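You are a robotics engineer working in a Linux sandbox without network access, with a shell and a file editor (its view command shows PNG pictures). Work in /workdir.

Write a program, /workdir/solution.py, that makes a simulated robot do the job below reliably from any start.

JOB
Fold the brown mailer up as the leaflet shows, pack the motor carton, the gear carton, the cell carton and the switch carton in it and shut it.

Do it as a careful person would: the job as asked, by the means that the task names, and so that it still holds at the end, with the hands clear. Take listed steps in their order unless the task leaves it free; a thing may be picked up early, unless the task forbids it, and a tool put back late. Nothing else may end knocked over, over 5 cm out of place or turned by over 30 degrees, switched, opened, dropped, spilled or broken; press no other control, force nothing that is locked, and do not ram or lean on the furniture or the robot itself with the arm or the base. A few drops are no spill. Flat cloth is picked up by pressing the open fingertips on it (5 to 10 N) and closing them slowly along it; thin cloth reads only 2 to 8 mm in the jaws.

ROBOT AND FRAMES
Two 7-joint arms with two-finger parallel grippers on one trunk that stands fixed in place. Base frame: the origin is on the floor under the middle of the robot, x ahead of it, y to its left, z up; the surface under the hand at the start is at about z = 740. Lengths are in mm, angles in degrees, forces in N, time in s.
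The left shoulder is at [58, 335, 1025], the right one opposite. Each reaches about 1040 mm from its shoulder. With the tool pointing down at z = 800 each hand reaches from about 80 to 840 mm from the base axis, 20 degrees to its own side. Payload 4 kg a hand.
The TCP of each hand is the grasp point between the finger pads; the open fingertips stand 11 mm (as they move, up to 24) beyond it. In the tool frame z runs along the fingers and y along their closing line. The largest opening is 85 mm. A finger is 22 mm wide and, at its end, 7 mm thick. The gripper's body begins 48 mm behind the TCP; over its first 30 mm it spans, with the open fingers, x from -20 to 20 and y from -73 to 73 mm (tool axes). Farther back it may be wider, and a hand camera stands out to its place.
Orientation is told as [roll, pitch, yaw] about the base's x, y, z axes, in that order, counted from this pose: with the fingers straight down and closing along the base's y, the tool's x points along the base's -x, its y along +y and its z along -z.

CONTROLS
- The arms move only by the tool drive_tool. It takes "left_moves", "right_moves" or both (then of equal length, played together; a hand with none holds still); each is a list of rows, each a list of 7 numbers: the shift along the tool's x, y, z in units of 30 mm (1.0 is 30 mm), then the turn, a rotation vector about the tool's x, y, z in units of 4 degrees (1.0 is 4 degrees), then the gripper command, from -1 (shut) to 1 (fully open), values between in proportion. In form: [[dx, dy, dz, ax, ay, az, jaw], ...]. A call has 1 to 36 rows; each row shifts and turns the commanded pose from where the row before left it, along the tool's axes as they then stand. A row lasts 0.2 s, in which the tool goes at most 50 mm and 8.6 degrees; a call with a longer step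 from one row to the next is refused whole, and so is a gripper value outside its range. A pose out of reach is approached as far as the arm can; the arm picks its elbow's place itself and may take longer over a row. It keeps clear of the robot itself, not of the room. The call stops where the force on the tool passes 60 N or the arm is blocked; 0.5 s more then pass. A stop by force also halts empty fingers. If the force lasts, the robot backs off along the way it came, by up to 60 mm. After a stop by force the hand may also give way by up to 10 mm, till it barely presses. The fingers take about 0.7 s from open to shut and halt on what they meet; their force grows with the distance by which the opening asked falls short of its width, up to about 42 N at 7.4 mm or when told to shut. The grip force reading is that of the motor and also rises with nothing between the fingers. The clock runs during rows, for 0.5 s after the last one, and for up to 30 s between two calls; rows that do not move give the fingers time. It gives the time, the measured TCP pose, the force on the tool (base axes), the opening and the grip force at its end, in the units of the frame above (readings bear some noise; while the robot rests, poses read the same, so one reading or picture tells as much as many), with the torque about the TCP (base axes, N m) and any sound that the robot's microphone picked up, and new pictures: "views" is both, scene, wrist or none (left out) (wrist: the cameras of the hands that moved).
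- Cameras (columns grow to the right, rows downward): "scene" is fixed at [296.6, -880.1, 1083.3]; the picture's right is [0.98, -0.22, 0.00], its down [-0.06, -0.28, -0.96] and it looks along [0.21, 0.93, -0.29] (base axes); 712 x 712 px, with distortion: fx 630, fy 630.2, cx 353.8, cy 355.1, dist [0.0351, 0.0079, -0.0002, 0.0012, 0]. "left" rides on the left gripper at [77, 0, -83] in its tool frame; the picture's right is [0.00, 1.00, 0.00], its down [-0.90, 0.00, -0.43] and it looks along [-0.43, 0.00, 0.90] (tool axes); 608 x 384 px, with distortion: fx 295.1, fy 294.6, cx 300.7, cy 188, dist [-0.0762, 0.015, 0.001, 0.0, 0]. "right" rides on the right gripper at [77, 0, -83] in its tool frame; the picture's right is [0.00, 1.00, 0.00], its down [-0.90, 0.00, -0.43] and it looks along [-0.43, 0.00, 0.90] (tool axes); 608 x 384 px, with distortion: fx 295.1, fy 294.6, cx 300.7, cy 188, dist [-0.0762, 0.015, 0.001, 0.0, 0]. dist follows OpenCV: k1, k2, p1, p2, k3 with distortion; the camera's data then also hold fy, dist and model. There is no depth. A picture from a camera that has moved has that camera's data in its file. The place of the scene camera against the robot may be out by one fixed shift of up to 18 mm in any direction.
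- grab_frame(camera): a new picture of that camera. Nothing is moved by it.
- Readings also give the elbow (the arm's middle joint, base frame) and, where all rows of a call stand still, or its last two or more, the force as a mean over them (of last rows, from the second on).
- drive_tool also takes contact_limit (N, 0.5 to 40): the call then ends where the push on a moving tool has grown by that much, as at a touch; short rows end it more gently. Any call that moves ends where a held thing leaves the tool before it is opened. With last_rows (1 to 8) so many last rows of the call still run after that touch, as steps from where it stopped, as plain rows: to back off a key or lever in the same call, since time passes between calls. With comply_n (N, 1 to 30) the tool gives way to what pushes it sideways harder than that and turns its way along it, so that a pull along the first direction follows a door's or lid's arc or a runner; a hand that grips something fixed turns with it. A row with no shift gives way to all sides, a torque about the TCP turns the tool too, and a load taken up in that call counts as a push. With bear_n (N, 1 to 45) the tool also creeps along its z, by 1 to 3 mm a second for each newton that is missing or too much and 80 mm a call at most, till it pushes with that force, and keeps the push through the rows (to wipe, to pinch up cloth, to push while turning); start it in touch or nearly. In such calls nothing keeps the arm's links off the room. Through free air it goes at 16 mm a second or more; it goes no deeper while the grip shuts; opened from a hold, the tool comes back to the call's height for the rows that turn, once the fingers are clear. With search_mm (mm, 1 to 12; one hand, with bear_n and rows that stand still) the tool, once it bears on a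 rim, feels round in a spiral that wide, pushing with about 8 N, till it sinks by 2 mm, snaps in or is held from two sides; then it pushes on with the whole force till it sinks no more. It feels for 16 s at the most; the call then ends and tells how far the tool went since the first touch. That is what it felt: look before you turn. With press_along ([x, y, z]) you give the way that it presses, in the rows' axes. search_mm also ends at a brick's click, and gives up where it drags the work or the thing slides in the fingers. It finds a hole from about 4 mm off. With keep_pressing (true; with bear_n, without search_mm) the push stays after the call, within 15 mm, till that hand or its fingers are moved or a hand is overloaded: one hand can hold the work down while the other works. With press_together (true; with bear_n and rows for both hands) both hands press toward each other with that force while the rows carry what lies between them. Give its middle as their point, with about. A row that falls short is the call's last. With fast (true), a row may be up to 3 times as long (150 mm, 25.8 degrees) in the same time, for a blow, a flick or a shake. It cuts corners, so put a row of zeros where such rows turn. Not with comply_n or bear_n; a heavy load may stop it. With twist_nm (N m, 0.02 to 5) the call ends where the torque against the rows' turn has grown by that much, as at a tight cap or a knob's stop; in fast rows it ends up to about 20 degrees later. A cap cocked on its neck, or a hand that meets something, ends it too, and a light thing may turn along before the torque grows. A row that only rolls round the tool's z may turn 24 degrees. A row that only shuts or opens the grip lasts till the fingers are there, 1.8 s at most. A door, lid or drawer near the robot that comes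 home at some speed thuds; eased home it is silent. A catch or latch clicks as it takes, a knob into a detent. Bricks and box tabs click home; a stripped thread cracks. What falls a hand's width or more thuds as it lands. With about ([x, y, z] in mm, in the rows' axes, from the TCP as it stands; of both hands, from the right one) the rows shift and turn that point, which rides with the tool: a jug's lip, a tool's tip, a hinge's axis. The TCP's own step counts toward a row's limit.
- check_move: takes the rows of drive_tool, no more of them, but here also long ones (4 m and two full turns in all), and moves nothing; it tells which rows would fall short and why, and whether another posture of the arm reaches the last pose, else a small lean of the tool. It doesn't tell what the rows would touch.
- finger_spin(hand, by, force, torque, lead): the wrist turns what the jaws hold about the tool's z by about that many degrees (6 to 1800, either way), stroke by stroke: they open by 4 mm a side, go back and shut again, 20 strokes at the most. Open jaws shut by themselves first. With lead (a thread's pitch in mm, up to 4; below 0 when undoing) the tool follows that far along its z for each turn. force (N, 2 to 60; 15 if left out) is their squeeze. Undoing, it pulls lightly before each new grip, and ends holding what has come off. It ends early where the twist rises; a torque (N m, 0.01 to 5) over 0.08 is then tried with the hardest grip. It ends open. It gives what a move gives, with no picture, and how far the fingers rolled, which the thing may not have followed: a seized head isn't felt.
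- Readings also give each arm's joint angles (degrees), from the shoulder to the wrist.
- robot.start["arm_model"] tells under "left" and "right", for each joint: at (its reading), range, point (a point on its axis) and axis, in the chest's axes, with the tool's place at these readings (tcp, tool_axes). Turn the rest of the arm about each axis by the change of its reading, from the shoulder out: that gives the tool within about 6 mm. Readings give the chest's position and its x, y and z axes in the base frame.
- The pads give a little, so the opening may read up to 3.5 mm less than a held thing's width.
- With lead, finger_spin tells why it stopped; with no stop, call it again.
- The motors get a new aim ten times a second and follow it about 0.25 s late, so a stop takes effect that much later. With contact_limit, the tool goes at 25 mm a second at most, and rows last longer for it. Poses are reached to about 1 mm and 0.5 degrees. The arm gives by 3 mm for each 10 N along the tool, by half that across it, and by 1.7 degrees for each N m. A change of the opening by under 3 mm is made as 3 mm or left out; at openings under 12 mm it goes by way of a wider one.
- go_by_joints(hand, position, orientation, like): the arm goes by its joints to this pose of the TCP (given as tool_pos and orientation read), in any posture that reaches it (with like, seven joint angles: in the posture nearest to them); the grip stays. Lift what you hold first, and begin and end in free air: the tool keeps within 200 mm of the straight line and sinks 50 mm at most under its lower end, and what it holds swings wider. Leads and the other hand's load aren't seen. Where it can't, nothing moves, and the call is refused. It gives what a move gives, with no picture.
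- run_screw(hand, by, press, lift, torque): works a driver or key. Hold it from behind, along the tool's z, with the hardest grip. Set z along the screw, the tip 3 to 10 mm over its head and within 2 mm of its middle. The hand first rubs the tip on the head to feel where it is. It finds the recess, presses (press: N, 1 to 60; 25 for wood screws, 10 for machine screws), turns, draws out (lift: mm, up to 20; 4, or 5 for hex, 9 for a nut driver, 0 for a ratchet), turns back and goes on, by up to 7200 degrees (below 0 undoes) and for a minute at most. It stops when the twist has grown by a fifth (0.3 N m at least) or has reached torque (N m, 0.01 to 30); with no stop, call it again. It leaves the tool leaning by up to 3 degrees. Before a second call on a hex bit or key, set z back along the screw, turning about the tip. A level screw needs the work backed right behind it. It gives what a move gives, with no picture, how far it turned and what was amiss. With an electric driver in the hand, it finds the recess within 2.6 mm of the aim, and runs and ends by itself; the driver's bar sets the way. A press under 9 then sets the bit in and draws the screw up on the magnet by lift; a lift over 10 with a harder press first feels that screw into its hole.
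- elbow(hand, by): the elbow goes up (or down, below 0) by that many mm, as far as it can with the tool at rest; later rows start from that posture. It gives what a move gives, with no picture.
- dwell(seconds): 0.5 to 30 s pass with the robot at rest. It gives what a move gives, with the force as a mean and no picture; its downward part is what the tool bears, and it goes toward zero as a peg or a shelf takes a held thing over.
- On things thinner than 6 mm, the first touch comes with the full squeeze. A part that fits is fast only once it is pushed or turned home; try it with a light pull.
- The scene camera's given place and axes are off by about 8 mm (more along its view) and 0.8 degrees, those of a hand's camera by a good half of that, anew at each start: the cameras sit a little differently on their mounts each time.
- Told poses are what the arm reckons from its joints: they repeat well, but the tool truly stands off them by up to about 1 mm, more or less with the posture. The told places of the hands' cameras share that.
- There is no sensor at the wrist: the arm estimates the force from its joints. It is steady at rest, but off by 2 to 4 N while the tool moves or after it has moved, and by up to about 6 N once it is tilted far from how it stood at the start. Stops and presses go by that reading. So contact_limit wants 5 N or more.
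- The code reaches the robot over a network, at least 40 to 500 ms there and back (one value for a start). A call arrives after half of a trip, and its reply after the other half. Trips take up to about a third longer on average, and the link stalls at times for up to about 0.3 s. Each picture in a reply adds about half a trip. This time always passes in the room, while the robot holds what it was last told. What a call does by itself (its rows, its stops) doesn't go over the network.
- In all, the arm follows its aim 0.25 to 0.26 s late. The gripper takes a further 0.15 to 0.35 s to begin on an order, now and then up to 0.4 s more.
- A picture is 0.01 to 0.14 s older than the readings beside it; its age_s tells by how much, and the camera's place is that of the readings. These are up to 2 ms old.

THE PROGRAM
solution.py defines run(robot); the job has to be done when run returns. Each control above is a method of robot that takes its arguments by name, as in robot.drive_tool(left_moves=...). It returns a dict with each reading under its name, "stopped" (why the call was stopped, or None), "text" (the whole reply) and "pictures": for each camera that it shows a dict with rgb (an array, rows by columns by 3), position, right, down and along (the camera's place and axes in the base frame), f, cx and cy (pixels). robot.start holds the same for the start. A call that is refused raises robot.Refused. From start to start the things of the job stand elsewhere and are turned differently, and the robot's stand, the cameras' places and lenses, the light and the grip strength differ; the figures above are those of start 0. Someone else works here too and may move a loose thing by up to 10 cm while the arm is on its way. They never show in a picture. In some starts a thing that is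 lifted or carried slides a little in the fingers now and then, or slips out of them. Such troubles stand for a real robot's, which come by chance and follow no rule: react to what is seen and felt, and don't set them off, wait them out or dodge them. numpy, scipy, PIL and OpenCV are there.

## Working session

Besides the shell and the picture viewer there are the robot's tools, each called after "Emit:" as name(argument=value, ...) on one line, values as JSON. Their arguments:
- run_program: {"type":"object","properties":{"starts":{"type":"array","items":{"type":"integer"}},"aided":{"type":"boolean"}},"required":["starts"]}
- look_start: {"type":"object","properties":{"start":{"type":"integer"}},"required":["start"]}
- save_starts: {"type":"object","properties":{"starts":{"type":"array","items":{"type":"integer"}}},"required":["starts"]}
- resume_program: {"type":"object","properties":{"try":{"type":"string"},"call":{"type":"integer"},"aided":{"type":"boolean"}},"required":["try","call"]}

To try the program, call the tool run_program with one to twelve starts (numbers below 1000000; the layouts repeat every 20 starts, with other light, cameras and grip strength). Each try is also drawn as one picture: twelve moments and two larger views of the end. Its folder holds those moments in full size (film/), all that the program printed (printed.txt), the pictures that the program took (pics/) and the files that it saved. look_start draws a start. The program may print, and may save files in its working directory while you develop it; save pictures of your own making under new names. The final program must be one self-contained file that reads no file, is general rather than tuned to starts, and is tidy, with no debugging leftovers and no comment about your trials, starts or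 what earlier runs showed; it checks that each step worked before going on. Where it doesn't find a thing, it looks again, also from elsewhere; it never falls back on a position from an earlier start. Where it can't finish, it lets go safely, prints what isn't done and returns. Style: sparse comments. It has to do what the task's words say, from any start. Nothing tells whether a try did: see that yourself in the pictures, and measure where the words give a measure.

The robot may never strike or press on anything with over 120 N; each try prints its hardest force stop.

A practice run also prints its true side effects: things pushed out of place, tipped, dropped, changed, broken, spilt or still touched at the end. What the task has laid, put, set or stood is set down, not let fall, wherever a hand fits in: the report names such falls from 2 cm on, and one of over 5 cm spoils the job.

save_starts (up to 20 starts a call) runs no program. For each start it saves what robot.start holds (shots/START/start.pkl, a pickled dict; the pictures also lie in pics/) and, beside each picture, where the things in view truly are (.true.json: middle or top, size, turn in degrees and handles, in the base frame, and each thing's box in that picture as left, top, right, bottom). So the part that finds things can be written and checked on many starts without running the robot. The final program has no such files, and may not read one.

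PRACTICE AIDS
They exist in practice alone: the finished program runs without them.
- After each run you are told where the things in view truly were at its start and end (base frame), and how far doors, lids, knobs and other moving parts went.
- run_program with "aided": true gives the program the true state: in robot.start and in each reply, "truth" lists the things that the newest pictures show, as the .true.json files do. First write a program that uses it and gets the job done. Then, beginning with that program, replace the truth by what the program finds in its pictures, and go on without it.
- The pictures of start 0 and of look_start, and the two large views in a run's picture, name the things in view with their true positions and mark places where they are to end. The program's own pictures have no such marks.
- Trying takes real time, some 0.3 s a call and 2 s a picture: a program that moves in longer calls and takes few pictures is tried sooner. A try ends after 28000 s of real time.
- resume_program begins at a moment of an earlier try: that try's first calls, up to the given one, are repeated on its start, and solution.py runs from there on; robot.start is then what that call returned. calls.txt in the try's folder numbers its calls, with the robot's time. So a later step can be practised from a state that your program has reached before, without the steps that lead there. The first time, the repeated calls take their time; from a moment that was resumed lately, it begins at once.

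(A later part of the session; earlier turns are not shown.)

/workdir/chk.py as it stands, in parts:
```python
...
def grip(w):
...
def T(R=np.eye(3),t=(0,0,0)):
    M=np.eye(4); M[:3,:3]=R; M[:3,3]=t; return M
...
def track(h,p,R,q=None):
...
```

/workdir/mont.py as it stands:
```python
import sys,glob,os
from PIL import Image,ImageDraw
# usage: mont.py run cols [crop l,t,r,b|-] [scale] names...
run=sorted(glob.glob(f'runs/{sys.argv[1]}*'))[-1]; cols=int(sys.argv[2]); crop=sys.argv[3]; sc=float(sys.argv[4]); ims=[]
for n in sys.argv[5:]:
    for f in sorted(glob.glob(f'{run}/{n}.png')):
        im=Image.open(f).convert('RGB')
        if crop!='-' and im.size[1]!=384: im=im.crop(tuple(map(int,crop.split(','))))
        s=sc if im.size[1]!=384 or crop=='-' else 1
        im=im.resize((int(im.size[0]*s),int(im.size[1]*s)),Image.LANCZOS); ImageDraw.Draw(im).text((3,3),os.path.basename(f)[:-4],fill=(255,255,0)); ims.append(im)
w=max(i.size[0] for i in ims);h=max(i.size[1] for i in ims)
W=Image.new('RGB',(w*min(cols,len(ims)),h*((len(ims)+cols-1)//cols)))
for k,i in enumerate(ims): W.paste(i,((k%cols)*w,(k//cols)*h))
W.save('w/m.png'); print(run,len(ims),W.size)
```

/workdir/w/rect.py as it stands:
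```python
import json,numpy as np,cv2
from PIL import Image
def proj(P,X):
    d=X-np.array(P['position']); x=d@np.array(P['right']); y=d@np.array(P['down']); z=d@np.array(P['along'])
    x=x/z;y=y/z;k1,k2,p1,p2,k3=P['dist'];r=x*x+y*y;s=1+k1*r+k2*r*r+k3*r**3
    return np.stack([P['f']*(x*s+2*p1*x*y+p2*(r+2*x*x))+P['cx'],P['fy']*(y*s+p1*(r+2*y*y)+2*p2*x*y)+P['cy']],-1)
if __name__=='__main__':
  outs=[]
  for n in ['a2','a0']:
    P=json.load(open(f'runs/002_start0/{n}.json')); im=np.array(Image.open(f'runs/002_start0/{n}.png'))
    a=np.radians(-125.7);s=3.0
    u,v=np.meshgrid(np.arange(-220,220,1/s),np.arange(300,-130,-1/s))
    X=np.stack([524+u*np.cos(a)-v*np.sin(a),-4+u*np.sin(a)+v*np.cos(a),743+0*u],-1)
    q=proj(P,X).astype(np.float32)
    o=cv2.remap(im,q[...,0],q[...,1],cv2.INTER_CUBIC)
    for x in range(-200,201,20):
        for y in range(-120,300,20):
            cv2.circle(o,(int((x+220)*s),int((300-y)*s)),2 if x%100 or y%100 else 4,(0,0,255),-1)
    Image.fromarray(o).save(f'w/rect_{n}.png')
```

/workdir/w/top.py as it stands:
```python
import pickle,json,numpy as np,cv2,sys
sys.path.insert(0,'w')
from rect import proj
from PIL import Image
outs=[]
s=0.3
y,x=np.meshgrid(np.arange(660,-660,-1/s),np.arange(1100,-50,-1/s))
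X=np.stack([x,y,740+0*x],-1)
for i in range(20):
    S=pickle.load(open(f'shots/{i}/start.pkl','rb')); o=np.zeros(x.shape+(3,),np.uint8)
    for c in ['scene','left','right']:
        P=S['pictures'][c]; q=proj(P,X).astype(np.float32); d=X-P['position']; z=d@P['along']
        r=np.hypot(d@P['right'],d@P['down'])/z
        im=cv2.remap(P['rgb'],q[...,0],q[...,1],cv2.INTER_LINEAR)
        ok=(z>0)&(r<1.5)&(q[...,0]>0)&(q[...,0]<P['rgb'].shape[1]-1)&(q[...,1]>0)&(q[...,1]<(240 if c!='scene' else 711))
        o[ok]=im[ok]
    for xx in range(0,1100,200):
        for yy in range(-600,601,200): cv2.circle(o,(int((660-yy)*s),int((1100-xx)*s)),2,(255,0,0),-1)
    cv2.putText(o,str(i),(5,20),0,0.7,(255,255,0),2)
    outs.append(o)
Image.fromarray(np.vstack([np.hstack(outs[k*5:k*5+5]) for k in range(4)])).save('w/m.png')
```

```bash
cd /workdir
cat > lib2.py <<'EOF'
import numpy as np, cv2, json, time
from scipy.spatial.transform import Rotation as Rot
from PIL import Image
np.set_printoptions(precision=1, suppress=True, linewidth=200)
R0 = np.diag([-1.0, 1.0, -1.0])
HAND = {1: 'right', -1: 'left'}
def A(*v): return np.array(v, float)
def rx(a): return Rot.from_euler('x', a, degrees=True).as_matrix()
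def ry(a): return Rot.from_euler('y', a, degrees=True).as_matrix()
def rz(a): return Rot.from_euler('z', a, degrees=True).as_matrix()
def cs(a): return np.cos(np.radians(a)), np.sin(np.radians(a))
def ori2R(o): return Rot.from_euler('xyz', o, degrees=True).as_matrix() @ R0
def tiplen(w): return np.sqrt(57.5 ** 2 - (w / 2 - 5.7) ** 2) - 33
def axes(z, x):
    z = A(*z) / np.linalg.norm(z); x = A(*x) - z * (A(*x) @ z); x /= np.linalg.norm(x)
    return np.c_[x, np.cross(z, x), z]
def tip(p, R, w=0, side=None):
    """Pose that puts the fingertips' middle, or the pad's end on the given side, at p."""
    q = A(*p) - tiplen(w) * R[:, 2]
    if side is not None: q -= R[:, 1] * np.sign(R[:, 1] @ A(*side)) * w / 2
    return q, R, w
class Frame:
    def __init__(s, x, y, yaw, z=740): s.o = A(x, y, z); s.yaw = yaw; s.M = rz(yaw)
    def __call__(s, *way): return [(s.o + s.M @ p, s.M @ R, w) for p, R, w in way]
    def local(s, p): return s.M.T @ (A(*p) - s.o)
class Bot:
    def __init__(s, robot):
        s.r = robot; s.last = robot.start; s.p = {}; s.R = {}; s.w = {}; s.T = {}
        s.sync(); s.note(s.last)
        for h in (1, -1):
            w = s.last[HAND[h] + '_grip_width']; s.w[h] = 0 if w < 13 else min(w, 85)
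    def note(s, r):
        t = r.get('truth')
        if t:
            for x in (t['things'] if isinstance(t, dict) else t): s.T[x['name'].replace('brown mailer ', '')] = x
    def get(s, h, k): return np.array(s.last[HAND[h] + '_' + k], float)
    def sync(s, hs=(1, -1)):
        for h in hs: s.p[h] = s.get(h, 'tool_pos'); s.R[h] = ori2R(s.get(h, 'orientation'))
    def steps(s, ways, v, w):
        cur = {h: (s.p[h], s.R[h], s.w[h]) for h in ways}; out = []
        for k in range(max(len(x) for x in ways.values())):
            to = {h: tuple(b if a is None else a for a, b in zip(x[min(k, len(x) - 1)], cur[h])) for h, x in ways.items()}
            rv = {h: Rot.from_matrix(cur[h][1].T @ to[h][1]).as_rotvec(degrees=True) for h in ways}
            n = int(np.ceil(max(max(np.linalg.norm(to[h][0] - cur[h][0]) / v, np.linalg.norm(rv[h]) / w, 1e-3) for h in ways)))
            for t in np.arange(1, n + 1) / n:
                out.append({h: (cur[h][0] + t * (to[h][0] - cur[h][0]), cur[h][1] @ Rot.from_rotvec(t * rv[h], degrees=True).as_matrix(), cur[h][2] + t * (to[h][2] - cur[h][2])) for h in ways})
            cur = to
        return out
    def go(s, h, way=None, v=45, w=8.5, tries=2, **k):
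        ways = h if way is None else {h: way}; todo = s.steps(ways, v, w)
        while todo:
            part, todo = todo[:36], todo[36:]; rows = {HAND[h] + '_moves': [] for h in ways}
            for st in part:
                for h, (p, R, g) in st.items():
                    rows[HAND[h] + '_moves'].append([float(x) for x in np.r_[s.R[h].T @ (p - s.p[h]) / 30, Rot.from_matrix(s.R[h].T @ R).as_rotvec(degrees=True) / 4, np.clip(g / 42.5 - 1, -1, 1)]])
                    s.p[h], s.R[h], s.w[h] = p, R, g
            s.last = s.r.drive_tool(**rows, **k)
            if 'sound' in s.last['text'] or 'click' in s.last['text']: print('SOUND', [l for l in s.last['text'].split('\n') if 'sound' in l or 'click' in l])
            if s.last['stopped']:
                print('STOP', s.last['stopped'][:150]); s.sync(); return False
        if 'bear_n' in k: s.sync(ways)
        return True
    def rel(s, h, d, w=None): return [(s.p[h] + A(*d), None, w)]
    def show(s, h, tag=''):
        print(tag, HAND[h][0], 't', s.last['clock'], 'at', s.get(h, 'tool_pos'), 'err', s.get(h, 'tool_pos') - s.p[h], 'F', s.get(h, 'ft_force'), 'T', s.last[HAND[h] + '_torque'], 'w', s.get(h, 'grip_width'), 'q', s.get(h, 'joint angles').round().astype(int))
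    def snap(s, cam, name):
        r = s.r.grab_frame(camera=HAND.get(cam, cam)); P = r['pictures'][HAND.get(cam, cam)]; s.note(r)
        Image.fromarray(P['rgb']).save(name + '.png')
        json.dump({k: (v.tolist() if hasattr(v, 'tolist') else v) for k, v in P.items() if k != 'rgb'} | {'truth': r.get('truth')}, open(name + '.json', 'w'))
        s.state(name); return r
    def state(s, tag=''):
        m = s.T.get('brown mailer')
        if m: print('  ', tag, m['centre'], m.get('yaw'), m.get('tilt'), ' '.join('%s=%.0f' % (''.join(w[0] for w in k.split()), v['now']) for k, v in sorted(s.T.items()) if abs(v.get('now', 0)) >= 2))
    def frame(s):
        m = s.T['brown mailer']; return Frame(*m['centre'][:2], m['yaw'])
WAIT = [(None, None, None)]
EOF
cat > st.py <<'EOF'
def wall_tool(phi, h=1):
    c, s = cs(phi); return axes((0, c, -s), (-h, 0, 0))
def back_crease(b, F, u=35):
    H = A(u, 56.5, 1.4); ray = lambda a: A(0, -cs(a)[0], cs(a)[1]); near = (0, -1, 0)
    RL = ry(-25) @ rx(-15) @ axes((0, 0, -1), (1, 0, 0)); dn = list(RL.T @ A(0, 0, -1))
    R = wall_tool(60); on_pad = lambda a, l, out=0: tip(H + 170 * ray(a) + l * R[:, 2] - A(0, out, 0), R, 56, near)
    b.go({-1: F(tip((-55, 95, 60), RL), tip((-55, 95, 9), RL)), 1: F(tip(H + A(0, -180, 70), R, 56, near), on_pad(0, 20, 14))})
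    b.go(-1, WAIT * 3, bear_n=22, press_along=dn, keep_pressing=True); b.show(-1, 'hold'); b.show(1)
    b.snap('scene', 'a0')
    b.go(1, F(*[on_pad(a, l) for a, l in [(0, 20), (5, 20), (10, 21), (20, 22), (30, 23), (40, 24), (50, 24)]]), v=15); b.show(1)
    b.snap('scene', 'a1')
    pinch = lambda a, phi, sink=0, w=0: tip(H + (113 - sink) * ray(a) + 27 * ray(phi), wall_tool(phi), w)
    b.go(1, F(pinch(60, 60)[:2] + (56,)) + [(None, None, 0)]); b.show(1, 'pinch')
    b.go(1, F(pinch(70, 75, 1), pinch(78, 86, 3), pinch(86, 95, 4))); b.show(1); b.snap('scene', 'a2')
    b.go(-1, b.rel(-1, (10, 0, 25)) + b.rel(-1, (10, 200, 120))); b.show(1, 'left gone')
    b.go(1, F(pinch(95, 98, 4), pinch(105, 100, 4), pinch(115, 102, 4))); b.show(1); b.snap('scene', 'a3')
    def fork(a, w):
        c, s = cs(a); return tip(H + 140 * ray(a) - 1.4 * A(0, s, c), wall_tool(100), w, near)
    b.go(1, F(fork(118, 12), fork(123, 15), fork(128, 18), fork(135, 21), fork(142, 24), fork(150, 26)), v=8); b.show(1); b.snap('scene', 'a4')
    b.r.dwell(seconds=7)
    b.go(1, F(fork(140, 26), fork(125, 26), fork(110, 26), pinch(100, 95, 0, 26), pinch(90, 90, 0, 26)), v=20); b.show(1); b.snap('scene', 'a5')
    b.go(1, [(None, None, 0)]); b.show(1)
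    b.go(1, F(pinch(75, 75, -1), pinch(60, 70), pinch(45, 70), pinch(30, 75), pinch(15, 80), pinch(0, 90), pinch(0, 103))); b.show(1); b.snap('scene', 'a6')
    b.go(1, F(pinch(0, 90))); b.show(1); b.snap(1, 'a7')
EOF
cat lib2.py st.py > solution.py; cat >> solution.py <<'EOF'
def run(robot):
    b = Bot(robot); F = Frame(495, -36, -95)
    b.go(-1, b.rel(-1, (0, 0, 40)))
    b.go(1, [(A(400, -150, 900), rz(-90) @ R0, 56)])
    back_crease(b, F)
EOF
cat > mock.py <<'EOF'
import sys, pickle, numpy as np, importlib.util
from scipy.spatial.transform import Rotation as Rot
import chk
R0=np.diag([-1.,1,-1])
class Mock:
    class Refused(Exception): pass
    def __init__(s, n=14):
        s.start=pickle.load(open(f'/workdir/shots/{n}/start.pkl','rb')); s.s=dict(s.start); s.t=0; s.q={h:s.s[h+'_joint angles'] for h in('left','right')}; s.n=0; s.log=[]
        s.P={h:(np.array(s.s[h+'_tool_pos']),Rot.from_euler('xyz',s.s[h+'_orientation'],degrees=True).as_matrix()@R0,85) for h in s.q}
    def drive_tool(s, **k):
        s.n+=1; n=0; w={}
        for h in s.q:
            rows=k.get(h+'_moves')
            if not rows: continue
            p,R,g=s.P[h]; n=len(rows); worst=0; j6=999; jump=0
            for r in rows:
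                r=np.array(r); assert np.linalg.norm(r[:3])*30<=(150 if k.get('fast') else 50) and np.linalg.norm(r[3:6])*4<=(25.8 if k.get('fast') else 8.6),r
                p=p+R@r[:3]*30; R=R@Rot.from_rotvec(r[3:6]*4,degrees=True).as_matrix(); q,e=chk.track(h,p,R,s.q[h]); jump=max(jump,np.abs(q-s.q[h]).max()); s.q[h]=q; worst=max(worst,e); j6=min(j6,q[5]); g=(r[6]+1)*42.5
                s.log.append((s.n,h,p,R,g))
            s.P[h]=(p,R,g); s.s.update({h+'_tool_pos':p.round(1).tolist(),h+'_orientation':Rot.from_matrix(R@R0.T).as_euler('xyz',degrees=True).tolist(),h+'_joint angles':s.q[h].tolist(),h+'_grip_width':round(g,1)})
            if worst>1 or j6<20 or jump>30: print(f'   !! call {s.n} {h} ik {worst:.0f} j6 {j6:.0f} jump {jump:.0f}', np.round(s.q[h]))
        X=[np.vstack(list(chk.grip(g).values()))[::5]@R.T+p for p,R,g in s.P.values()]; d=chk.cKDTree(X[0]).query(X[1])[0].min()
        if d<25: print(f'   !! call {s.n} hands {d:.0f}')
        s.t+=0.2*n+0.8; s.s['clock']=round(s.t,1); return dict(s.s)
    def dwell(s, seconds): s.t+=seconds; return dict(s.s)
    def grab_frame(s, camera): return dict(s.s)
if __name__=='__main__':
    sp=importlib.util.spec_from_file_location('sol',sys.argv[1] if len(sys.argv)>1 else 'solution.py'); m=importlib.util.module_from_spec(sp); sp.loader.exec_module(m)
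    m.Bot.snap=lambda *a:None; m.Bot.show=lambda *a:None; r=Mock(); m.run(r); print('time',r.t)
EOF
python mock.py
```

```text
time 37.4
```

Emit:
resume_program(try="010_start14", call=32, aided=true)

```text
start 14: the program ran to its end; ended at 91 s after 23 calls; force stops 0; side effects: kit mailer front is still touched; picture: runs/014_start14/film.png
truly, at the start (base frame, mm): brown mailer middle [558.0, -33.0, 741.0], turned -95.0 degrees; motor carton middle [634.0, 253.0, 755.0], turned -105.0 degrees; brown mailer inside top [562.0, -33.0, 743.0], turned -95.0 degrees; gear carton middle [632.0, -413.0, 754.0], turned -84.0 degrees; cell carton middle [544.0, -423.0, 753.0], turned -88.0 degrees; switch carton middle [720.0, 237.0, 753.0], turned -101.0 degrees; brown mailer left inner wall middle [573.0, 148.0, 741.0], turned to 0.0 degrees (shut 90.0, open 0.0); brown mailer left wall top middle [571.0, 116.0, 741.0], turned to 0.0 degrees (shut 90.0, open 0.0); brown mailer left front ear middle [483.0, 84.0, 741.0], turned to -0.0 degrees (shut 90.0, open 0.0); brown mailer left outer wall middle [568.0, 84.0, 741.0], turned to -0.0 degrees (shut 90.0, open 0.0); brown mailer right inner wall middle [543.0, -214.0, 741.0], turned to 0.0 degrees (shut 90.0, open 0.0); brown mailer right wall top middle [545.0, -182.0, 741.0], turned to 0.0 degrees (shut 90.0, open 0.0); brown mailer left back ear middle [651.0, 70.0, 741.0], turned to 0.0 degrees (shut 90.0, open 0.0); brown mailer right front ear middle [465.0, -135.0, 741.0], turned to -0.0 degrees (shut 90.0, open 0.0); brown mailer right outer wall middle [548.0, -150.0, 741.0], turned to -0.0 degrees (shut 90.0, open 0.0); white kit tray middle [677.0, 245.0, 745.0], turned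 -101.0 degrees
truly, at the end (base frame, mm): brown mailer middle [503.0, -51.0, 742.0], turned -95.0 degrees; motor carton middle [634.0, 253.0, 755.0], turned -105.0 degrees; brown mailer inside top [507.0, -51.0, 743.0], turned -95.0 degrees; gear carton middle [632.0, -413.0, 754.0], turned -84.0 degrees; cell carton middle [544.0, -423.0, 753.0], turned -88.0 degrees; switch carton middle [720.0, 237.0, 753.0], turned -101.0 degrees; brown mailer front wall middle [445.0, -46.0, 770.0], turned to 85.5 degrees (shut 90.0, open 0.0); brown mailer right front ear middle [435.0, -155.0, 769.0], turned to 0.0 degrees (shut 90.0, open 0.0); brown mailer right outer wall middle [493.0, -168.0, 742.0], turned to 0.6 degrees (shut 90.0, open 0.0); brown mailer left front ear middle [454.0, 64.0, 769.0], turned to 0.1 degrees (shut 90.0, open 0.0); brown mailer back wall middle [575.0, -57.0, 767.0], turned to 58.9 degrees (shut 90.0, open 0.0); white kit tray middle [677.0, 245.0, 745.0], turned -101.0 degrees; brown mailer right wall top middle [490.0, -200.0, 742.0], turned to -0.0 degrees (shut 90.0, open 0.0); brown mailer left outer wall middle [514.0, 66.0, 742.0], turned to 0.5 degrees (shut 90.0, open 0.0); brown mailer right back ear middle [564.0, -166.0, 765.0], turned to 0.4 degrees (shut 90.0, open 0.0); brown mailer lid middle [618.0, -61.0, 838.0], turned to 0.1 degrees (shut 90.0, open 0.0)
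truly, parts that move: brown mailer left inner wall turns from 90 (shut) to 0 (open) degrees: 0 at the start, 0 to 0 on the way, 0 at the end; brown mailer left wall top turns from 90 (shut) to 0 (open) degrees: 0 at the start, 0 to 0 on the way, 0 at the end; brown mailer left front ear turns from 90 (shut) to 0 (open) degrees: -0 at the start, -0 to 0.1 on the way, 0.1 at the end; brown mailer left outer wall turns from 90 (shut) to 0 (open) degrees: -0 at the start, -0.1 to 0.8 on the way, 0.5 at the end; brown mailer right inner wall turns from 90 (shut) to 0 (open) degrees: 0 at the start, 0 to 0 on the way, 0 at the end; brown mailer right wall top turns from 90 (shut) to 0 (open) degrees: 0 at the start, 0 to 0 on the way, -0 at the end; brown mailer left back ear turns from 90 (shut) to 0 (open) degrees: 0 at the start, 0 to 0.2 on the way, 0.2 at the end; brown mailer right front ear turns from 90 (shut) to 0 (open) degrees: -0 at the start, -0 to -0 on the way, 0 at the end
hold l t 54.9 at [601.3  22.  768. ] err [0. 0. 0.] F [-6.2  4.7 21.2] T [0.28, 0.03, 0.1] w 0.0 q [  5  70 -32  52   2  70  78]
 r t 54.9 at [389.5 -61.3 755.9] err [0.4 0.6 0.5] F [ 2.  -0.3  0.4] T [-0.05, 0.15, 0.16] w 56.0 q [ 92  53  49 130  66 -11 -43]
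   a0 [496.0, -36.0, 742.0] -95.0 0 
 r t 58.6 at [465.  -68.5 882.5] err [-0.5  0.1  0.3] F [-1.3 -0.9 -2.2] T [-0.02, -0.17, 0.17] w 56.0 q [ 53  26   7 118  51  26  -6]
   a1 [517.0, -41.0, 783.0] -93.0 47 bw=46 fw=5
pinch r t 61.2 at [465.6 -67.9 884.1] err [-0.8  0.7  0.5] F [-2.7  0.6 -1.5] T [-0.34, -0.18, 0.61] w 3.1 q [ 52  26   7 117  51  27  -5]
 r t 63.3 at [544.1 -71.8 908.1] err [-1.   3.7  6.9] F [-1.7  4.4  9.7] T [-0.58, -0.17, 0.63] w 3.1 q [ 15  44 -24  70  15  72  48]
   a2 [549.0, -43.0, 798.0] -93.0 83 bw=83 fw=11
left gone r t 66.7 at [545.5 -72.6 908.3] err [0.4 2.9 7.1] F [-0.9  2.5 10.4] T [-0.18, -0.07, 0.0] w 2.8 q [ 14  44 -24  71  15  72  47]
 r t 68.0 at [607.2 -79.6 901.6] err [ 2.5  1.1 11.3] F [ 2.3  1.1 14.1] T [-0.3, 0.13, -0.01] w 2.8 q [ 14  58 -23  44  13  91  55]
   a3 [580.0, -48.0, 795.0] -95.0 110 bw=109 fw=-8
 r t 72.5 at [686.9 -85.9 848.4] err [ 1.7  1.9 14.4] F [ 3.   3.5 16. ] T [-0.26, -0.03, 0.01] w 25.5 q [ 18  76 -21  12  15 102  63]
   a4 [653.0, -55.0, 791.0] -89.0 118 bw=118 fw=-13
 r t 83.9 at [548.  -76.6 905.1] err [-0.2 -0.8 -0.3] F [-0.5 -1.9 -3. ] T [0.24, -0.08, 0.0] w 25.2 q [ 15  41 -22  76  16  66  46]
   a5 [601.0, -55.0, 793.0] -89.0 64 bw=64
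 r t 86.1 at [549.  -75.9 906.8] err [ 0.8 -0.1  1.4] F [-0.6  1.5 -1.2] T [-0.27, -0.6, 0.0] w 5.6 q [ 15  41 -22  76  16  65  46]
 r t 88.8 at [455.3 -67.4 810.1] err [ 8.2 -0.5 18.8] F [ 4.7 -5.4 34.4] T [-0.44, -0.22, -0.01] w 3.5 q [ 14  48 -26  88  14  58  43]
   a6 [503.0, -51.0, 742.0] -95.0 0 bw=59 fw=98
 r t 90.6 at [440.5 -65.9 810.1] err [ 4.8  0.  17.5] F [ 0.  -7.4 34.8] T [0.09, -0.12, 0.12] w 3.5 q [ 21  39 -20 102  21  41  32]
   a7 [503.0, -51.0, 742.0] -95.0 0 bw=59 fw=86
```

```bash
cd /workdir; python mont.py 014 4 130,150,560,520 1.0 'a[0-6]'
```

```text
runs/014_start14 7 (1720, 740)
```

View /workdir/w/m.png

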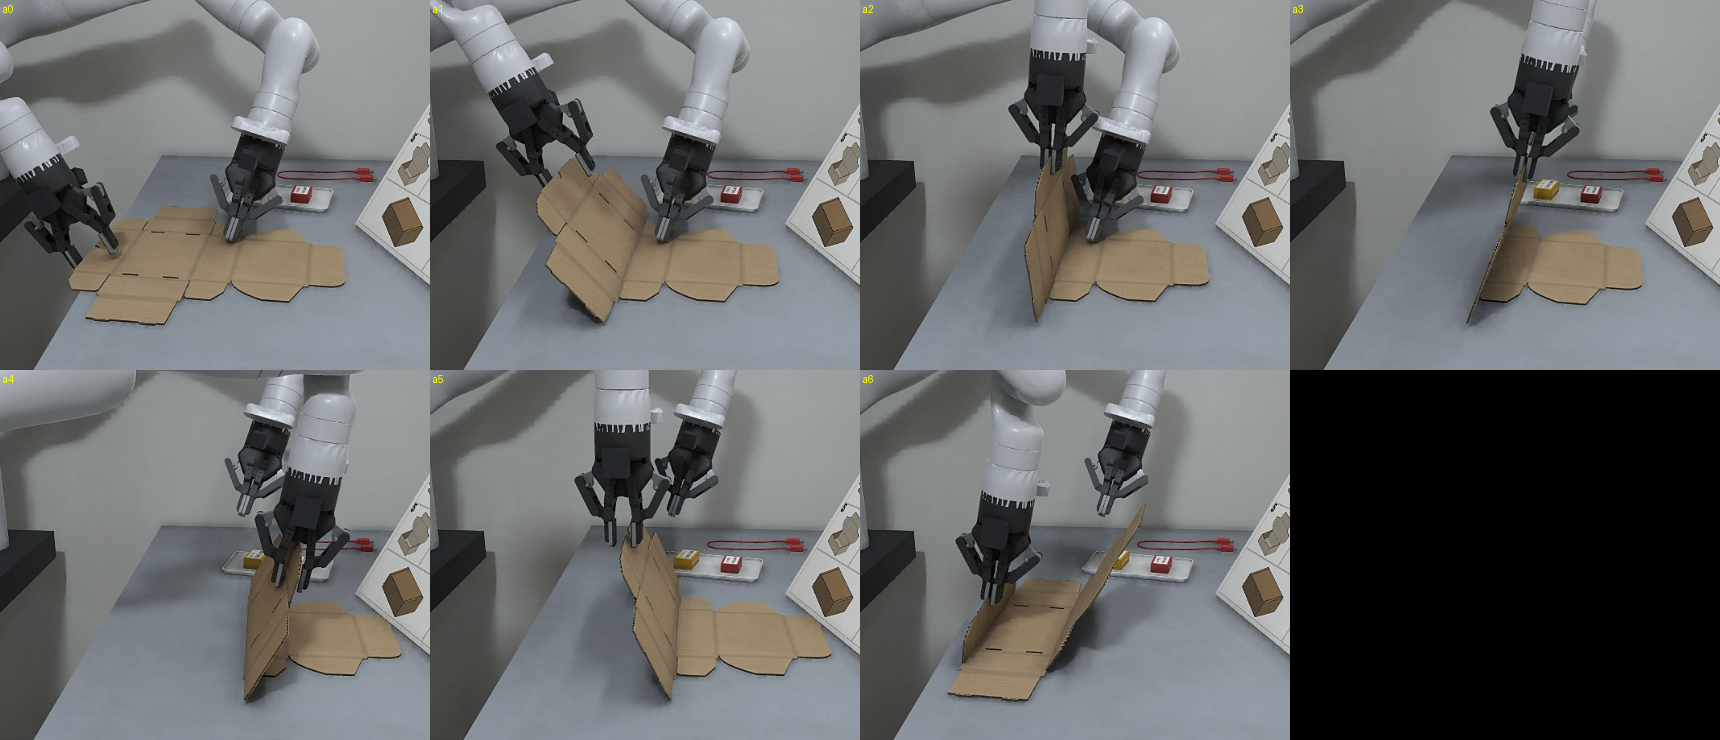

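```bash
cd /workdir; cat > st.py <<'EOF'
def wall_tool(phi, h=1):
    c, s = cs(phi); return axes((0, c, -s), (-h, 0, 0))
def back_crease(b, F, u=35):
    H = A(u, 56.5, 1.4); ray = lambda a: A(0, -cs(a)[0], cs(a)[1]); near = (0, -1, 0)
    RL = ry(-25) @ rx(-15) @ axes((0, 0, -1), (1, 0, 0)); dn = list(RL.T @ A(0, 0, -1))
    R = wall_tool(60); on_pad = lambda a, l, out=0: tip(H + 170 * ray(a) + l * R[:, 2] - A(0, out, 0), R, 56, near)
    b.go({-1: F(tip((-55, 95, 60), RL), tip((-55, 95, 9), RL)), 1: F(tip(H + A(0, -180, 70), R, 56, near), on_pad(0, 20, 14))})
    b.go(-1, WAIT * 3, bear_n=22, press_along=dn, keep_pressing=True)
    b.go(1, F(*[on_pad(a, l) for a, l in [(0, 20), (5, 20), (10, 21), (20, 22), (30, 23), (40, 24), (50, 25)]]), v=15)
    pinch = lambda a, phi, sink=0, w=0, dv=0: tip(H + (113 - sink) * ray(a) + 26 * ray(phi) + A(0, dv, 0), wall_tool(phi), w)
    b.go(1, F(pinch(60, 60)[:2] + (56,)) + [(None, None, 0)]); b.show(1, 'pinch')
    b.go(1, F(pinch(70, 75, 1), pinch(78, 86, 2), pinch(86, 95, 3))); b.show(1)
    b.go(-1, b.rel(-1, (10, 0, 25)) + b.rel(-1, (-30, 230, 150))); b.show(1, 'left gone')
    b.go(1, F(pinch(95, 98, 3), pinch(105, 100, 3), pinch(115, 102, 2), pinch(125, 104, 0))); b.show(1); b.snap('scene', 'a2')
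    D = -80
    b.go(1, F(pinch(133, 110, dv=D / 2), pinch(141, 118, dv=D)), v=20); b.show(1); b.snap('scene', 'a3')
    def fork(a, w, phi):
        c, s = cs(a); return tip(H + 139 * ray(a) - 1.4 * A(0, s, c) + A(0, D, 4), wall_tool(phi), w, near)
    b.go(1, F(fork(143, 14, 115), fork(148, 22, 110), fork(154, 28, 105), fork(160, 32, 100)), v=8); b.show(1); b.snap('scene', 'a4')
    b.r.dwell(seconds=7)
    b.go(1, F(fork(145, 32, 100), fork(125, 32, 100), fork(110, 32, 95), pinch(100, 92, 0, 32, D), pinch(90, 90, 0, 32, D)), v=20); b.show(1); b.snap('scene', 'a5')
    b.go(1, [(None, None, 0)]); b.show(1)
    at = lambda v, z, phi, w=0: tip(A(u, v, z + 1.4) + 26 * ray(phi), wall_tool(phi), w)
    b.go(1, F(at(-30, 120, 85), at(-45, 115, 62), at(-56.5, 85, 62), at(-56.5, 40, 70), at(-56.5, 10, 80), at(-56.5, 0, 90), at(-56.5, 0, 104))); b.show(1); b.snap('scene', 'a6')
    b.r.dwell(seconds=4)
    b.go(1, F(at(-56.5, 0, 90))); b.show(1); b.snap(1, 'a7')
EOF
cat lib2.py st.py > solution.py; cat >> solution.py <<'EOF'
def run(robot):
    b = Bot(robot); F = Frame(495, -36, -95)
    b.go(-1, b.rel(-1, (0, 0, 40)))
    b.go(1, [(A(400, -150, 900), rz(-90) @ R0, 56)])
    back_crease(b, F)
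EOF
python mock.py
```

```text
time 42.60000000000001
```

Emit:
resume_program(try="010_start14", call=32, aided=true)

```text
start 14: the program ran to its end; ended at 96 s after 23 calls; force stops 1, the hardest at 60 N; side effects: kit mailer front is still touched; picture: runs/015_start14/film.png
truly, at the start (base frame, mm): brown mailer middle [558.0, -33.0, 741.0], turned -95.0 degrees; motor carton middle [634.0, 253.0, 755.0], turned -105.0 degrees; brown mailer inside top [562.0, -33.0, 743.0], turned -95.0 degrees; gear carton middle [632.0, -413.0, 754.0], turned -84.0 degrees; cell carton middle [544.0, -423.0, 753.0], turned -88.0 degrees; switch carton middle [720.0, 237.0, 753.0], turned -101.0 degrees; brown mailer left inner wall middle [573.0, 148.0, 741.0], turned to 0.0 degrees (shut 90.0, open 0.0); brown mailer left wall top middle [571.0, 116.0, 741.0], turned to 0.0 degrees (shut 90.0, open 0.0); brown mailer left front ear middle [483.0, 84.0, 741.0], turned to -0.0 degrees (shut 90.0, open 0.0); brown mailer left outer wall middle [568.0, 84.0, 741.0], turned to -0.0 degrees (shut 90.0, open 0.0); brown mailer right inner wall middle [543.0, -214.0, 741.0], turned to 0.0 degrees (shut 90.0, open 0.0); brown mailer right wall top middle [545.0, -182.0, 741.0], turned to 0.0 degrees (shut 90.0, open 0.0); brown mailer left back ear middle [651.0, 70.0, 741.0], turned to 0.0 degrees (shut 90.0, open 0.0); brown mailer right front ear middle [465.0, -135.0, 741.0], turned to -0.0 degrees (shut 90.0, open 0.0); brown mailer right outer wall middle [548.0, -150.0, 741.0], turned to -0.0 degrees (shut 90.0, open 0.0); white kit tray middle [677.0, 245.0, 745.0], turned -101.0 degrees
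truly, at the end (base frame, mm): brown mailer middle [493.0, -44.0, 754.0], turned -95.0 degrees; motor carton middle [634.0, 253.0, 755.0], turned -105.0 degrees; brown mailer inside top [498.0, -45.0, 754.0], turned -95.0 degrees; gear carton middle [632.0, -413.0, 754.0], turned -84.0 degrees; cell carton middle [544.0, -423.0, 753.0], turned -88.0 degrees; switch carton middle [720.0, 237.0, 753.0], turned -101.0 degrees; brown mailer front wall middle [438.0, -39.0, 794.0], turned to 77.3 degrees (shut 90.0, open 0.0); brown mailer right front ear middle [429.0, -149.0, 793.0], turned to -0.4 degrees (shut 90.0, open 0.0); brown mailer right outer wall middle [483.0, -161.0, 754.0], turned to 0.9 degrees (shut 90.0, open 0.0); brown mailer back wall middle [566.0, -50.0, 765.0], turned to 65.9 degrees (shut 90.0, open 0.0); brown mailer left front ear middle [448.0, 70.0, 793.0], turned to 0.1 degrees (shut 90.0, open 0.0); brown mailer right wall top middle [481.0, -193.0, 755.0], turned to -0.1 degrees (shut 90.0, open 0.0); brown mailer right back ear middle [555.0, -160.0, 764.0], turned to 0.0 degrees (shut 90.0, open 0.0); brown mailer left outer wall middle [504.0, 73.0, 754.0], turned to 0.8 degrees (shut 90.0, open 0.0); brown mailer right inner wall middle [478.0, -225.0, 755.0], turned to -0.0 degrees (shut 90.0, open 0.0); brown mailer lid middle [615.0, -55.0, 833.0], turned to -0.3 degrees (shut 90.0, open 0.0)
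truly, parts that move: brown mailer left inner wall turns from 90 (shut) to 0 (open) degrees: 0 at the start, 0 to 0 on the way, 0 at the end; brown mailer left wall top turns from 90 (shut) to 0 (open) degrees: 0 at the start, 0 to 0 on the way, 0 at the end; brown mailer left front ear turns from 90 (shut) to 0 (open) degrees: -0 at the start, -0 to 0.1 on the way, 0.1 at the end; brown mailer left outer wall turns from 90 (shut) to 0 (open) degrees: -0 at the start, -0.2 to 0.9 on the way, 0.8 at the end; brown mailer right inner wall turns from 90 (shut) to 0 (open) degrees: 0 at the start, 0 to 0 on the way, -0 at the end; brown mailer right wall top turns from 90 (shut) to 0 (open) degrees: 0 at the start, -0.1 to 0 on the way, -0.1 at the end; brown mailer left back ear turns from 90 (shut) to 0 (open) degrees: 0 at the start, 0 to 0.2 on the way, 0.2 at the end; brown mailer right front ear turns from 90 (shut) to 0 (open) degrees: -0 at the start, -0.4 to -0 on the way, -0.4 at the end
pinch r t 59.9 at [466.1 -67.8 883. ] err [-0.8  0.9  0.3] F [-1.4  1.4  0.8] T [-0.38, 0.01, 0.64] w 3.1 q [ 52  26   7 117  51  26  -5]
 r t 62.0 at [543.7 -71.4 906.9] err [-1.3  4.1  5.7] F [-2.6  6.1  6.3] T [-0.61, -0.22, 0.53] w 3.1 q [ 14  45 -25  70  16  73  48]
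left gone r t 64.9 at [546.1 -74.9 907. ] err [1.1 0.6 5.8] F [-1.2  2.1  8.5] T [-0.45, -0.14, -0.04] w 2.8 q [ 14  45 -25  70  16  72  47]
 r t 66.6 at [626.7 -82.5 892.6] err [ 1.8 -0.   9.9] F [ 1.8  2.7 10.9] T [-0.48, 0.04, -0.01] w 2.8 q [ 15  64 -24  32  14  98  57]
   a2 [589.0, -50.0, 791.0] -95.0 119 bw=119 fw=-15
STOP stopped in row 4 (right hand): the force on the tool passed its limit at 60 N (the readings are from after the stop); the commanded pose is now the me
 r t 69.0 at [593.7 -80.2 898.3] err [0. 0. 0.] F [-1.1  0.7 -1. ] T [-0.02, -0.23, -0.14] w 2.8 q [ 15  69 -26  23   9 110  58]
   a3 [566.0, -48.0, 798.0] -95.0 100 bw=99 fw=15
 r t 73.0 at [618.1 -81.8 823.8] err [0.1 0.1 9.1] F [-1.4 -1.4 15.1] T [0.0, 0.36, -0.18] w 33.9 q [ 13  62 -23  49  15  81  55]
   a4 [570.0, -49.0, 781.0] -95.0 142 bw=138 fw=-25 l=4
STOP stopped in row 4 (right hand): the held thing left the tool; the commanded pose is now the measured one
 r t 82.8 at [584.6 -79.  861.6] err [0. 0. 0.] F [-0.7  0.6 -2.9] T [-0.02, 0.03, -0.13] w 22.4 q [ 13  55 -24  58  14  78  52]
   a5 [561.0, -50.0, 798.0] -93.0 106 bw=104 fw=-9
 r t 85.2 at [584.3 -78.8 862.5] err [-0.3  0.2  0.9] F [-1.1  0.6  0.2] T [0.02, 0.08, -0.19] w 3.1 q [ 13  55 -24  57  14  79  52]
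 r t 89.1 at [448.1 -67.1 790.4] err [ 0.3 -0.1  0.3] F [-0.6  1.8  1.1] T [-0.29, -0.27, -0.1] w 2.8 q [ 12  51 -29  88  16  58  41]
   a6 [500.0, -45.0, 753.0] -95.0 12 bw=66 fw=92
 r t 95.6 at [435.7 -66.  792.7] err [ 0.  -0.1  1.1] F [-0.3  0.8 -0.2] T [0.04, -0.07, 0.09] w 2.8 q [ 20  42 -23 102  24  40  29]
   a7 [493.0, -44.0, 754.0] -95.0 12 bw=66 fw=77
```

```bash
cd /workdir; python mont.py 015 3 130,150,560,520 1.0 'a[0-6]'; tail -5 runs/015*/calls.txt
```

```text
runs/015_start14 5 (1290, 740)
51 89.1 s drive_tool
52 89.3 s grab_frame
53 94.5 s dwell
54 95.6 s drive_tool
55 95.8 s grab_frame
```

View /workdir/w/m.png

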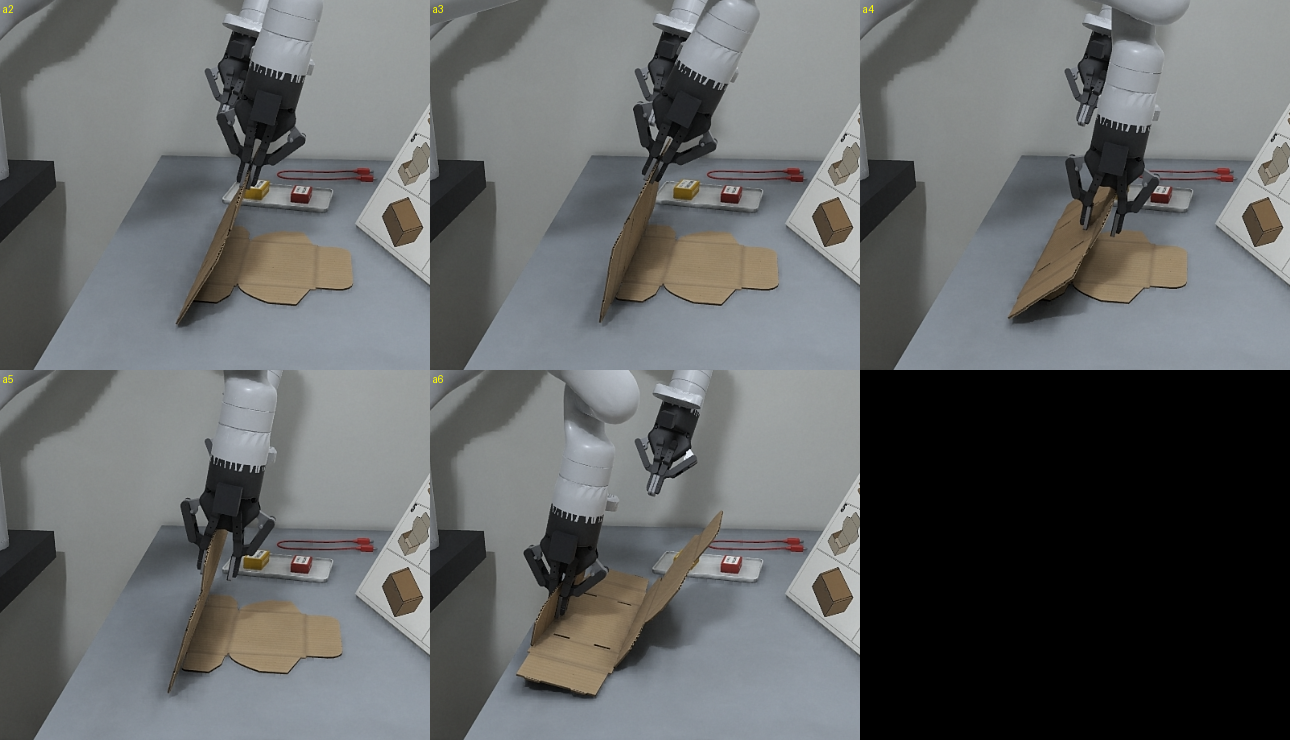

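```bash
cd /workdir; cat > w/lay.py <<'EOF'
import json,numpy as np,pickle
L={}
for i in range(20):
    T={};tr=[]
    for c in ['scene','left','right']:
        for t in json.load(open(f'shots/{i}/pics/000_{c}.true.json'))['things']:
            T[t['name']]=t
            if 'tray' in t['name'] and t['centre'] not in [x['centre'] for x in tr]: tr.append(t)
    m=T['brown mailer']; L[i]=T
    print(i,m['centre'][:2],m['yaw'],'|',[(t['centre'][:2],t['yaw']) for t in tr],'|',[(k[:2],T[k]['centre'][:2],T[k]['yaw']) for k in T if 'carton' in k], [(k,T[k]['centre'],T[k].get('yaw'),T[k].get('size')) for k in T if 'leaf' in k])
pickle.dump(L,open('w/lay.pkl','wb'))
EOF
python w/lay.py; python w/top.py
```

```text
0 [524.0, -4.0] -126.0 | [([479.0, -357.0], 82.0), ([630.0, 361.0], -85.0)] | [('mo', [586.0, 357.0], -89.0), ('ge', [435.0, -351.0], 82.0), ('ce', [522.0, -363.0], 78.0), ('sw', [674.0, 365.0], -85.0)] []
1 [527.0, -27.0] -115.0 | [([565.0, 387.0], -92.0), ([528.0, -361.0], 161.0)] | [('mo', [521.0, 388.0], -96.0), ('ge', [513.0, -403.0], 161.0), ('ce', [542.0, -320.0], 156.0), ('sw', [609.0, 385.0], -92.0)] []
2 [507.0, 44.0] -103.0 | [([504.0, -342.0], 19.0), ([539.0, 407.0], 23.0)] | [('mo', [556.0, 366.0], 19.0), ('ge', [490.0, -301.0], 19.0), ('ce', [519.0, -384.0], 15.0), ('sw', [522.0, 447.0], 23.0)] []
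3 [568.0, -26.0] -25.0 | [([535.0, -397.0], -136.0)] | [('mo', [492.0, 311.0], -16.0), ('ge', [565.0, -429.0], -136.0), ('ce', [504.0, -365.0], -140.0), ('sw', [509.0, 398.0], -11.0)] []
4 [422.0, 76.0] -144.0 | [([422.0, 426.0], 94.0)] | [('mo', [466.0, 429.0], 90.0), ('ge', [349.0, -292.0], 30.0), ('ce', [393.0, -368.0], 26.0), ('sw', [379.0, 423.0], 95.0)] []
5 [549.0, 6.0] -104.0 | [([525.0, -432.0], 117.0)] | [('mo', [475.0, 258.0], -32.0), ('ge', [486.0, -451.0], 117.0), ('ce', [565.0, -412.0], 112.0), ('sw', [516.0, 336.0], -27.0)] []
6 [524.0, 138.0] -69.0 | [([515.0, -253.0], -19.0)] | [('mo', [551.0, 405.0], -47.0), ('ge', [529.0, -212.0], -19.0), ('ce', [501.0, -295.0], -23.0), ('sw', [611.0, 470.0], -43.0)] []
7 [430.0, 14.0] -162.0 | [([407.0, -372.0], 22.0)] | [('mo', [403.0, 254.0], 5.0), ('ge', [391.0, -331.0], 22.0), ('ce', [423.0, -413.0], 17.0), ('sw', [389.0, 341.0], 9.0)] []
8 [525.0, -145.0] 19.0 | [] | [('mo', [410.0, 338.0], -159.0), ('ge', [416.0, -402.0], -15.0), ('ce', [394.0, -487.0], -19.0), ('sw', [447.0, 258.0], -154.0)] []
9 [423.0, 130.0] -59.0 | [] | [('mo', [327.0, 412.0], 23.0), ('ge', [441.0, -254.0], -15.0), ('ce', [418.0, -339.0], -20.0), ('sw', [287.0, 490.0], 27.0)] []
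10 [491.0, -98.0] -72.0 | [([489.0, -428.0], 12.0)] | [('mo', [666.0, 206.0], 0.0), ('ge', [480.0, -385.0], 12.0), ('ce', [499.0, -471.0], 8.0), ('sw', [659.0, 294.0], 5.0)] []
11 [434.0, 18.0] -114.0 | [([427.0, 329.0], 108.0), ([471.0, -379.0], -84.0)] | [('mo', [468.0, 342.0], 104.0), ('ge', [514.0, -375.0], -84.0), ('ce', [427.0, -384.0], -89.0), ('sw', [385.0, 315.0], 108.0)] []
12 [503.0, 5.0] -49.0 | [([491.0, 396.0], -32.0)] | [('mo', [468.0, 358.0], -36.0), ('ge', [547.0, -259.0], -55.0), ('ce', [474.0, -309.0], -60.0), ('sw', [514.0, 433.0], -32.0)] []
13 [342.0, 44.0] -61.0 | [([381.0, 389.0], -178.0)] | [('mo', [379.0, 433.0], 178.0), ('ge', [406.0, -422.0], -162.0), ('ce', [379.0, -338.0], -166.0), ('sw', [382.0, 345.0], -178.0)] []
14 [558.0, -33.0] -95.0 | [([677.0, 245.0], -101.0)] | [('mo', [634.0, 253.0], -105.0), ('ge', [632.0, -413.0], -84.0), ('ce', [544.0, -423.0], -88.0), ('sw', [720.0, 237.0], -101.0)] []
15 [491.0, 114.0] -72.0 | [([517.0, 459.0], 86.0)] | [('mo', [561.0, 456.0], 82.0), ('ge', [514.0, -218.0], 32.0), ('ce', [561.0, -292.0], 28.0), ('sw', [473.0, 462.0], 86.0)] []
16 [476.0, 5.0] -77.0 | [([490.0, 412.0], 177.0), ([503.0, -306.0], 129.0)] | [('mo', [493.0, 456.0], 173.0), ('ge', [468.0, -333.0], 129.0), ('ce', [537.0, -278.0], 125.0), ('sw', [488.0, 368.0], 177.0)] []
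17 [387.0, 61.0] -74.0 | [] | [('mo', [511.0, 379.0], 61.0), ('ge', [357.0, -368.0], 167.0), ('ce', [376.0, -282.0], 163.0), ('sw', [432.0, 416.0], 65.0)] []
18 [530.0, -79.0] -109.0 | [] | [('mo', [520.0, 336.0], 168.0), ('ge', [676.0, -391.0], -108.0), ('ce', [592.0, -364.0], -112.0), ('sw', [507.0, 249.0], 172.0)] []
19 [356.0, -63.0] -68.0 | [([350.0, -401.0], 161.0)] | [('mo', [369.0, 284.0], 118.0), ('ge', [336.0, -443.0], 161.0), ('ce', [365.0, -360.0], 157.0), ('sw', [295.0, 238.0], 122.0)] []
```

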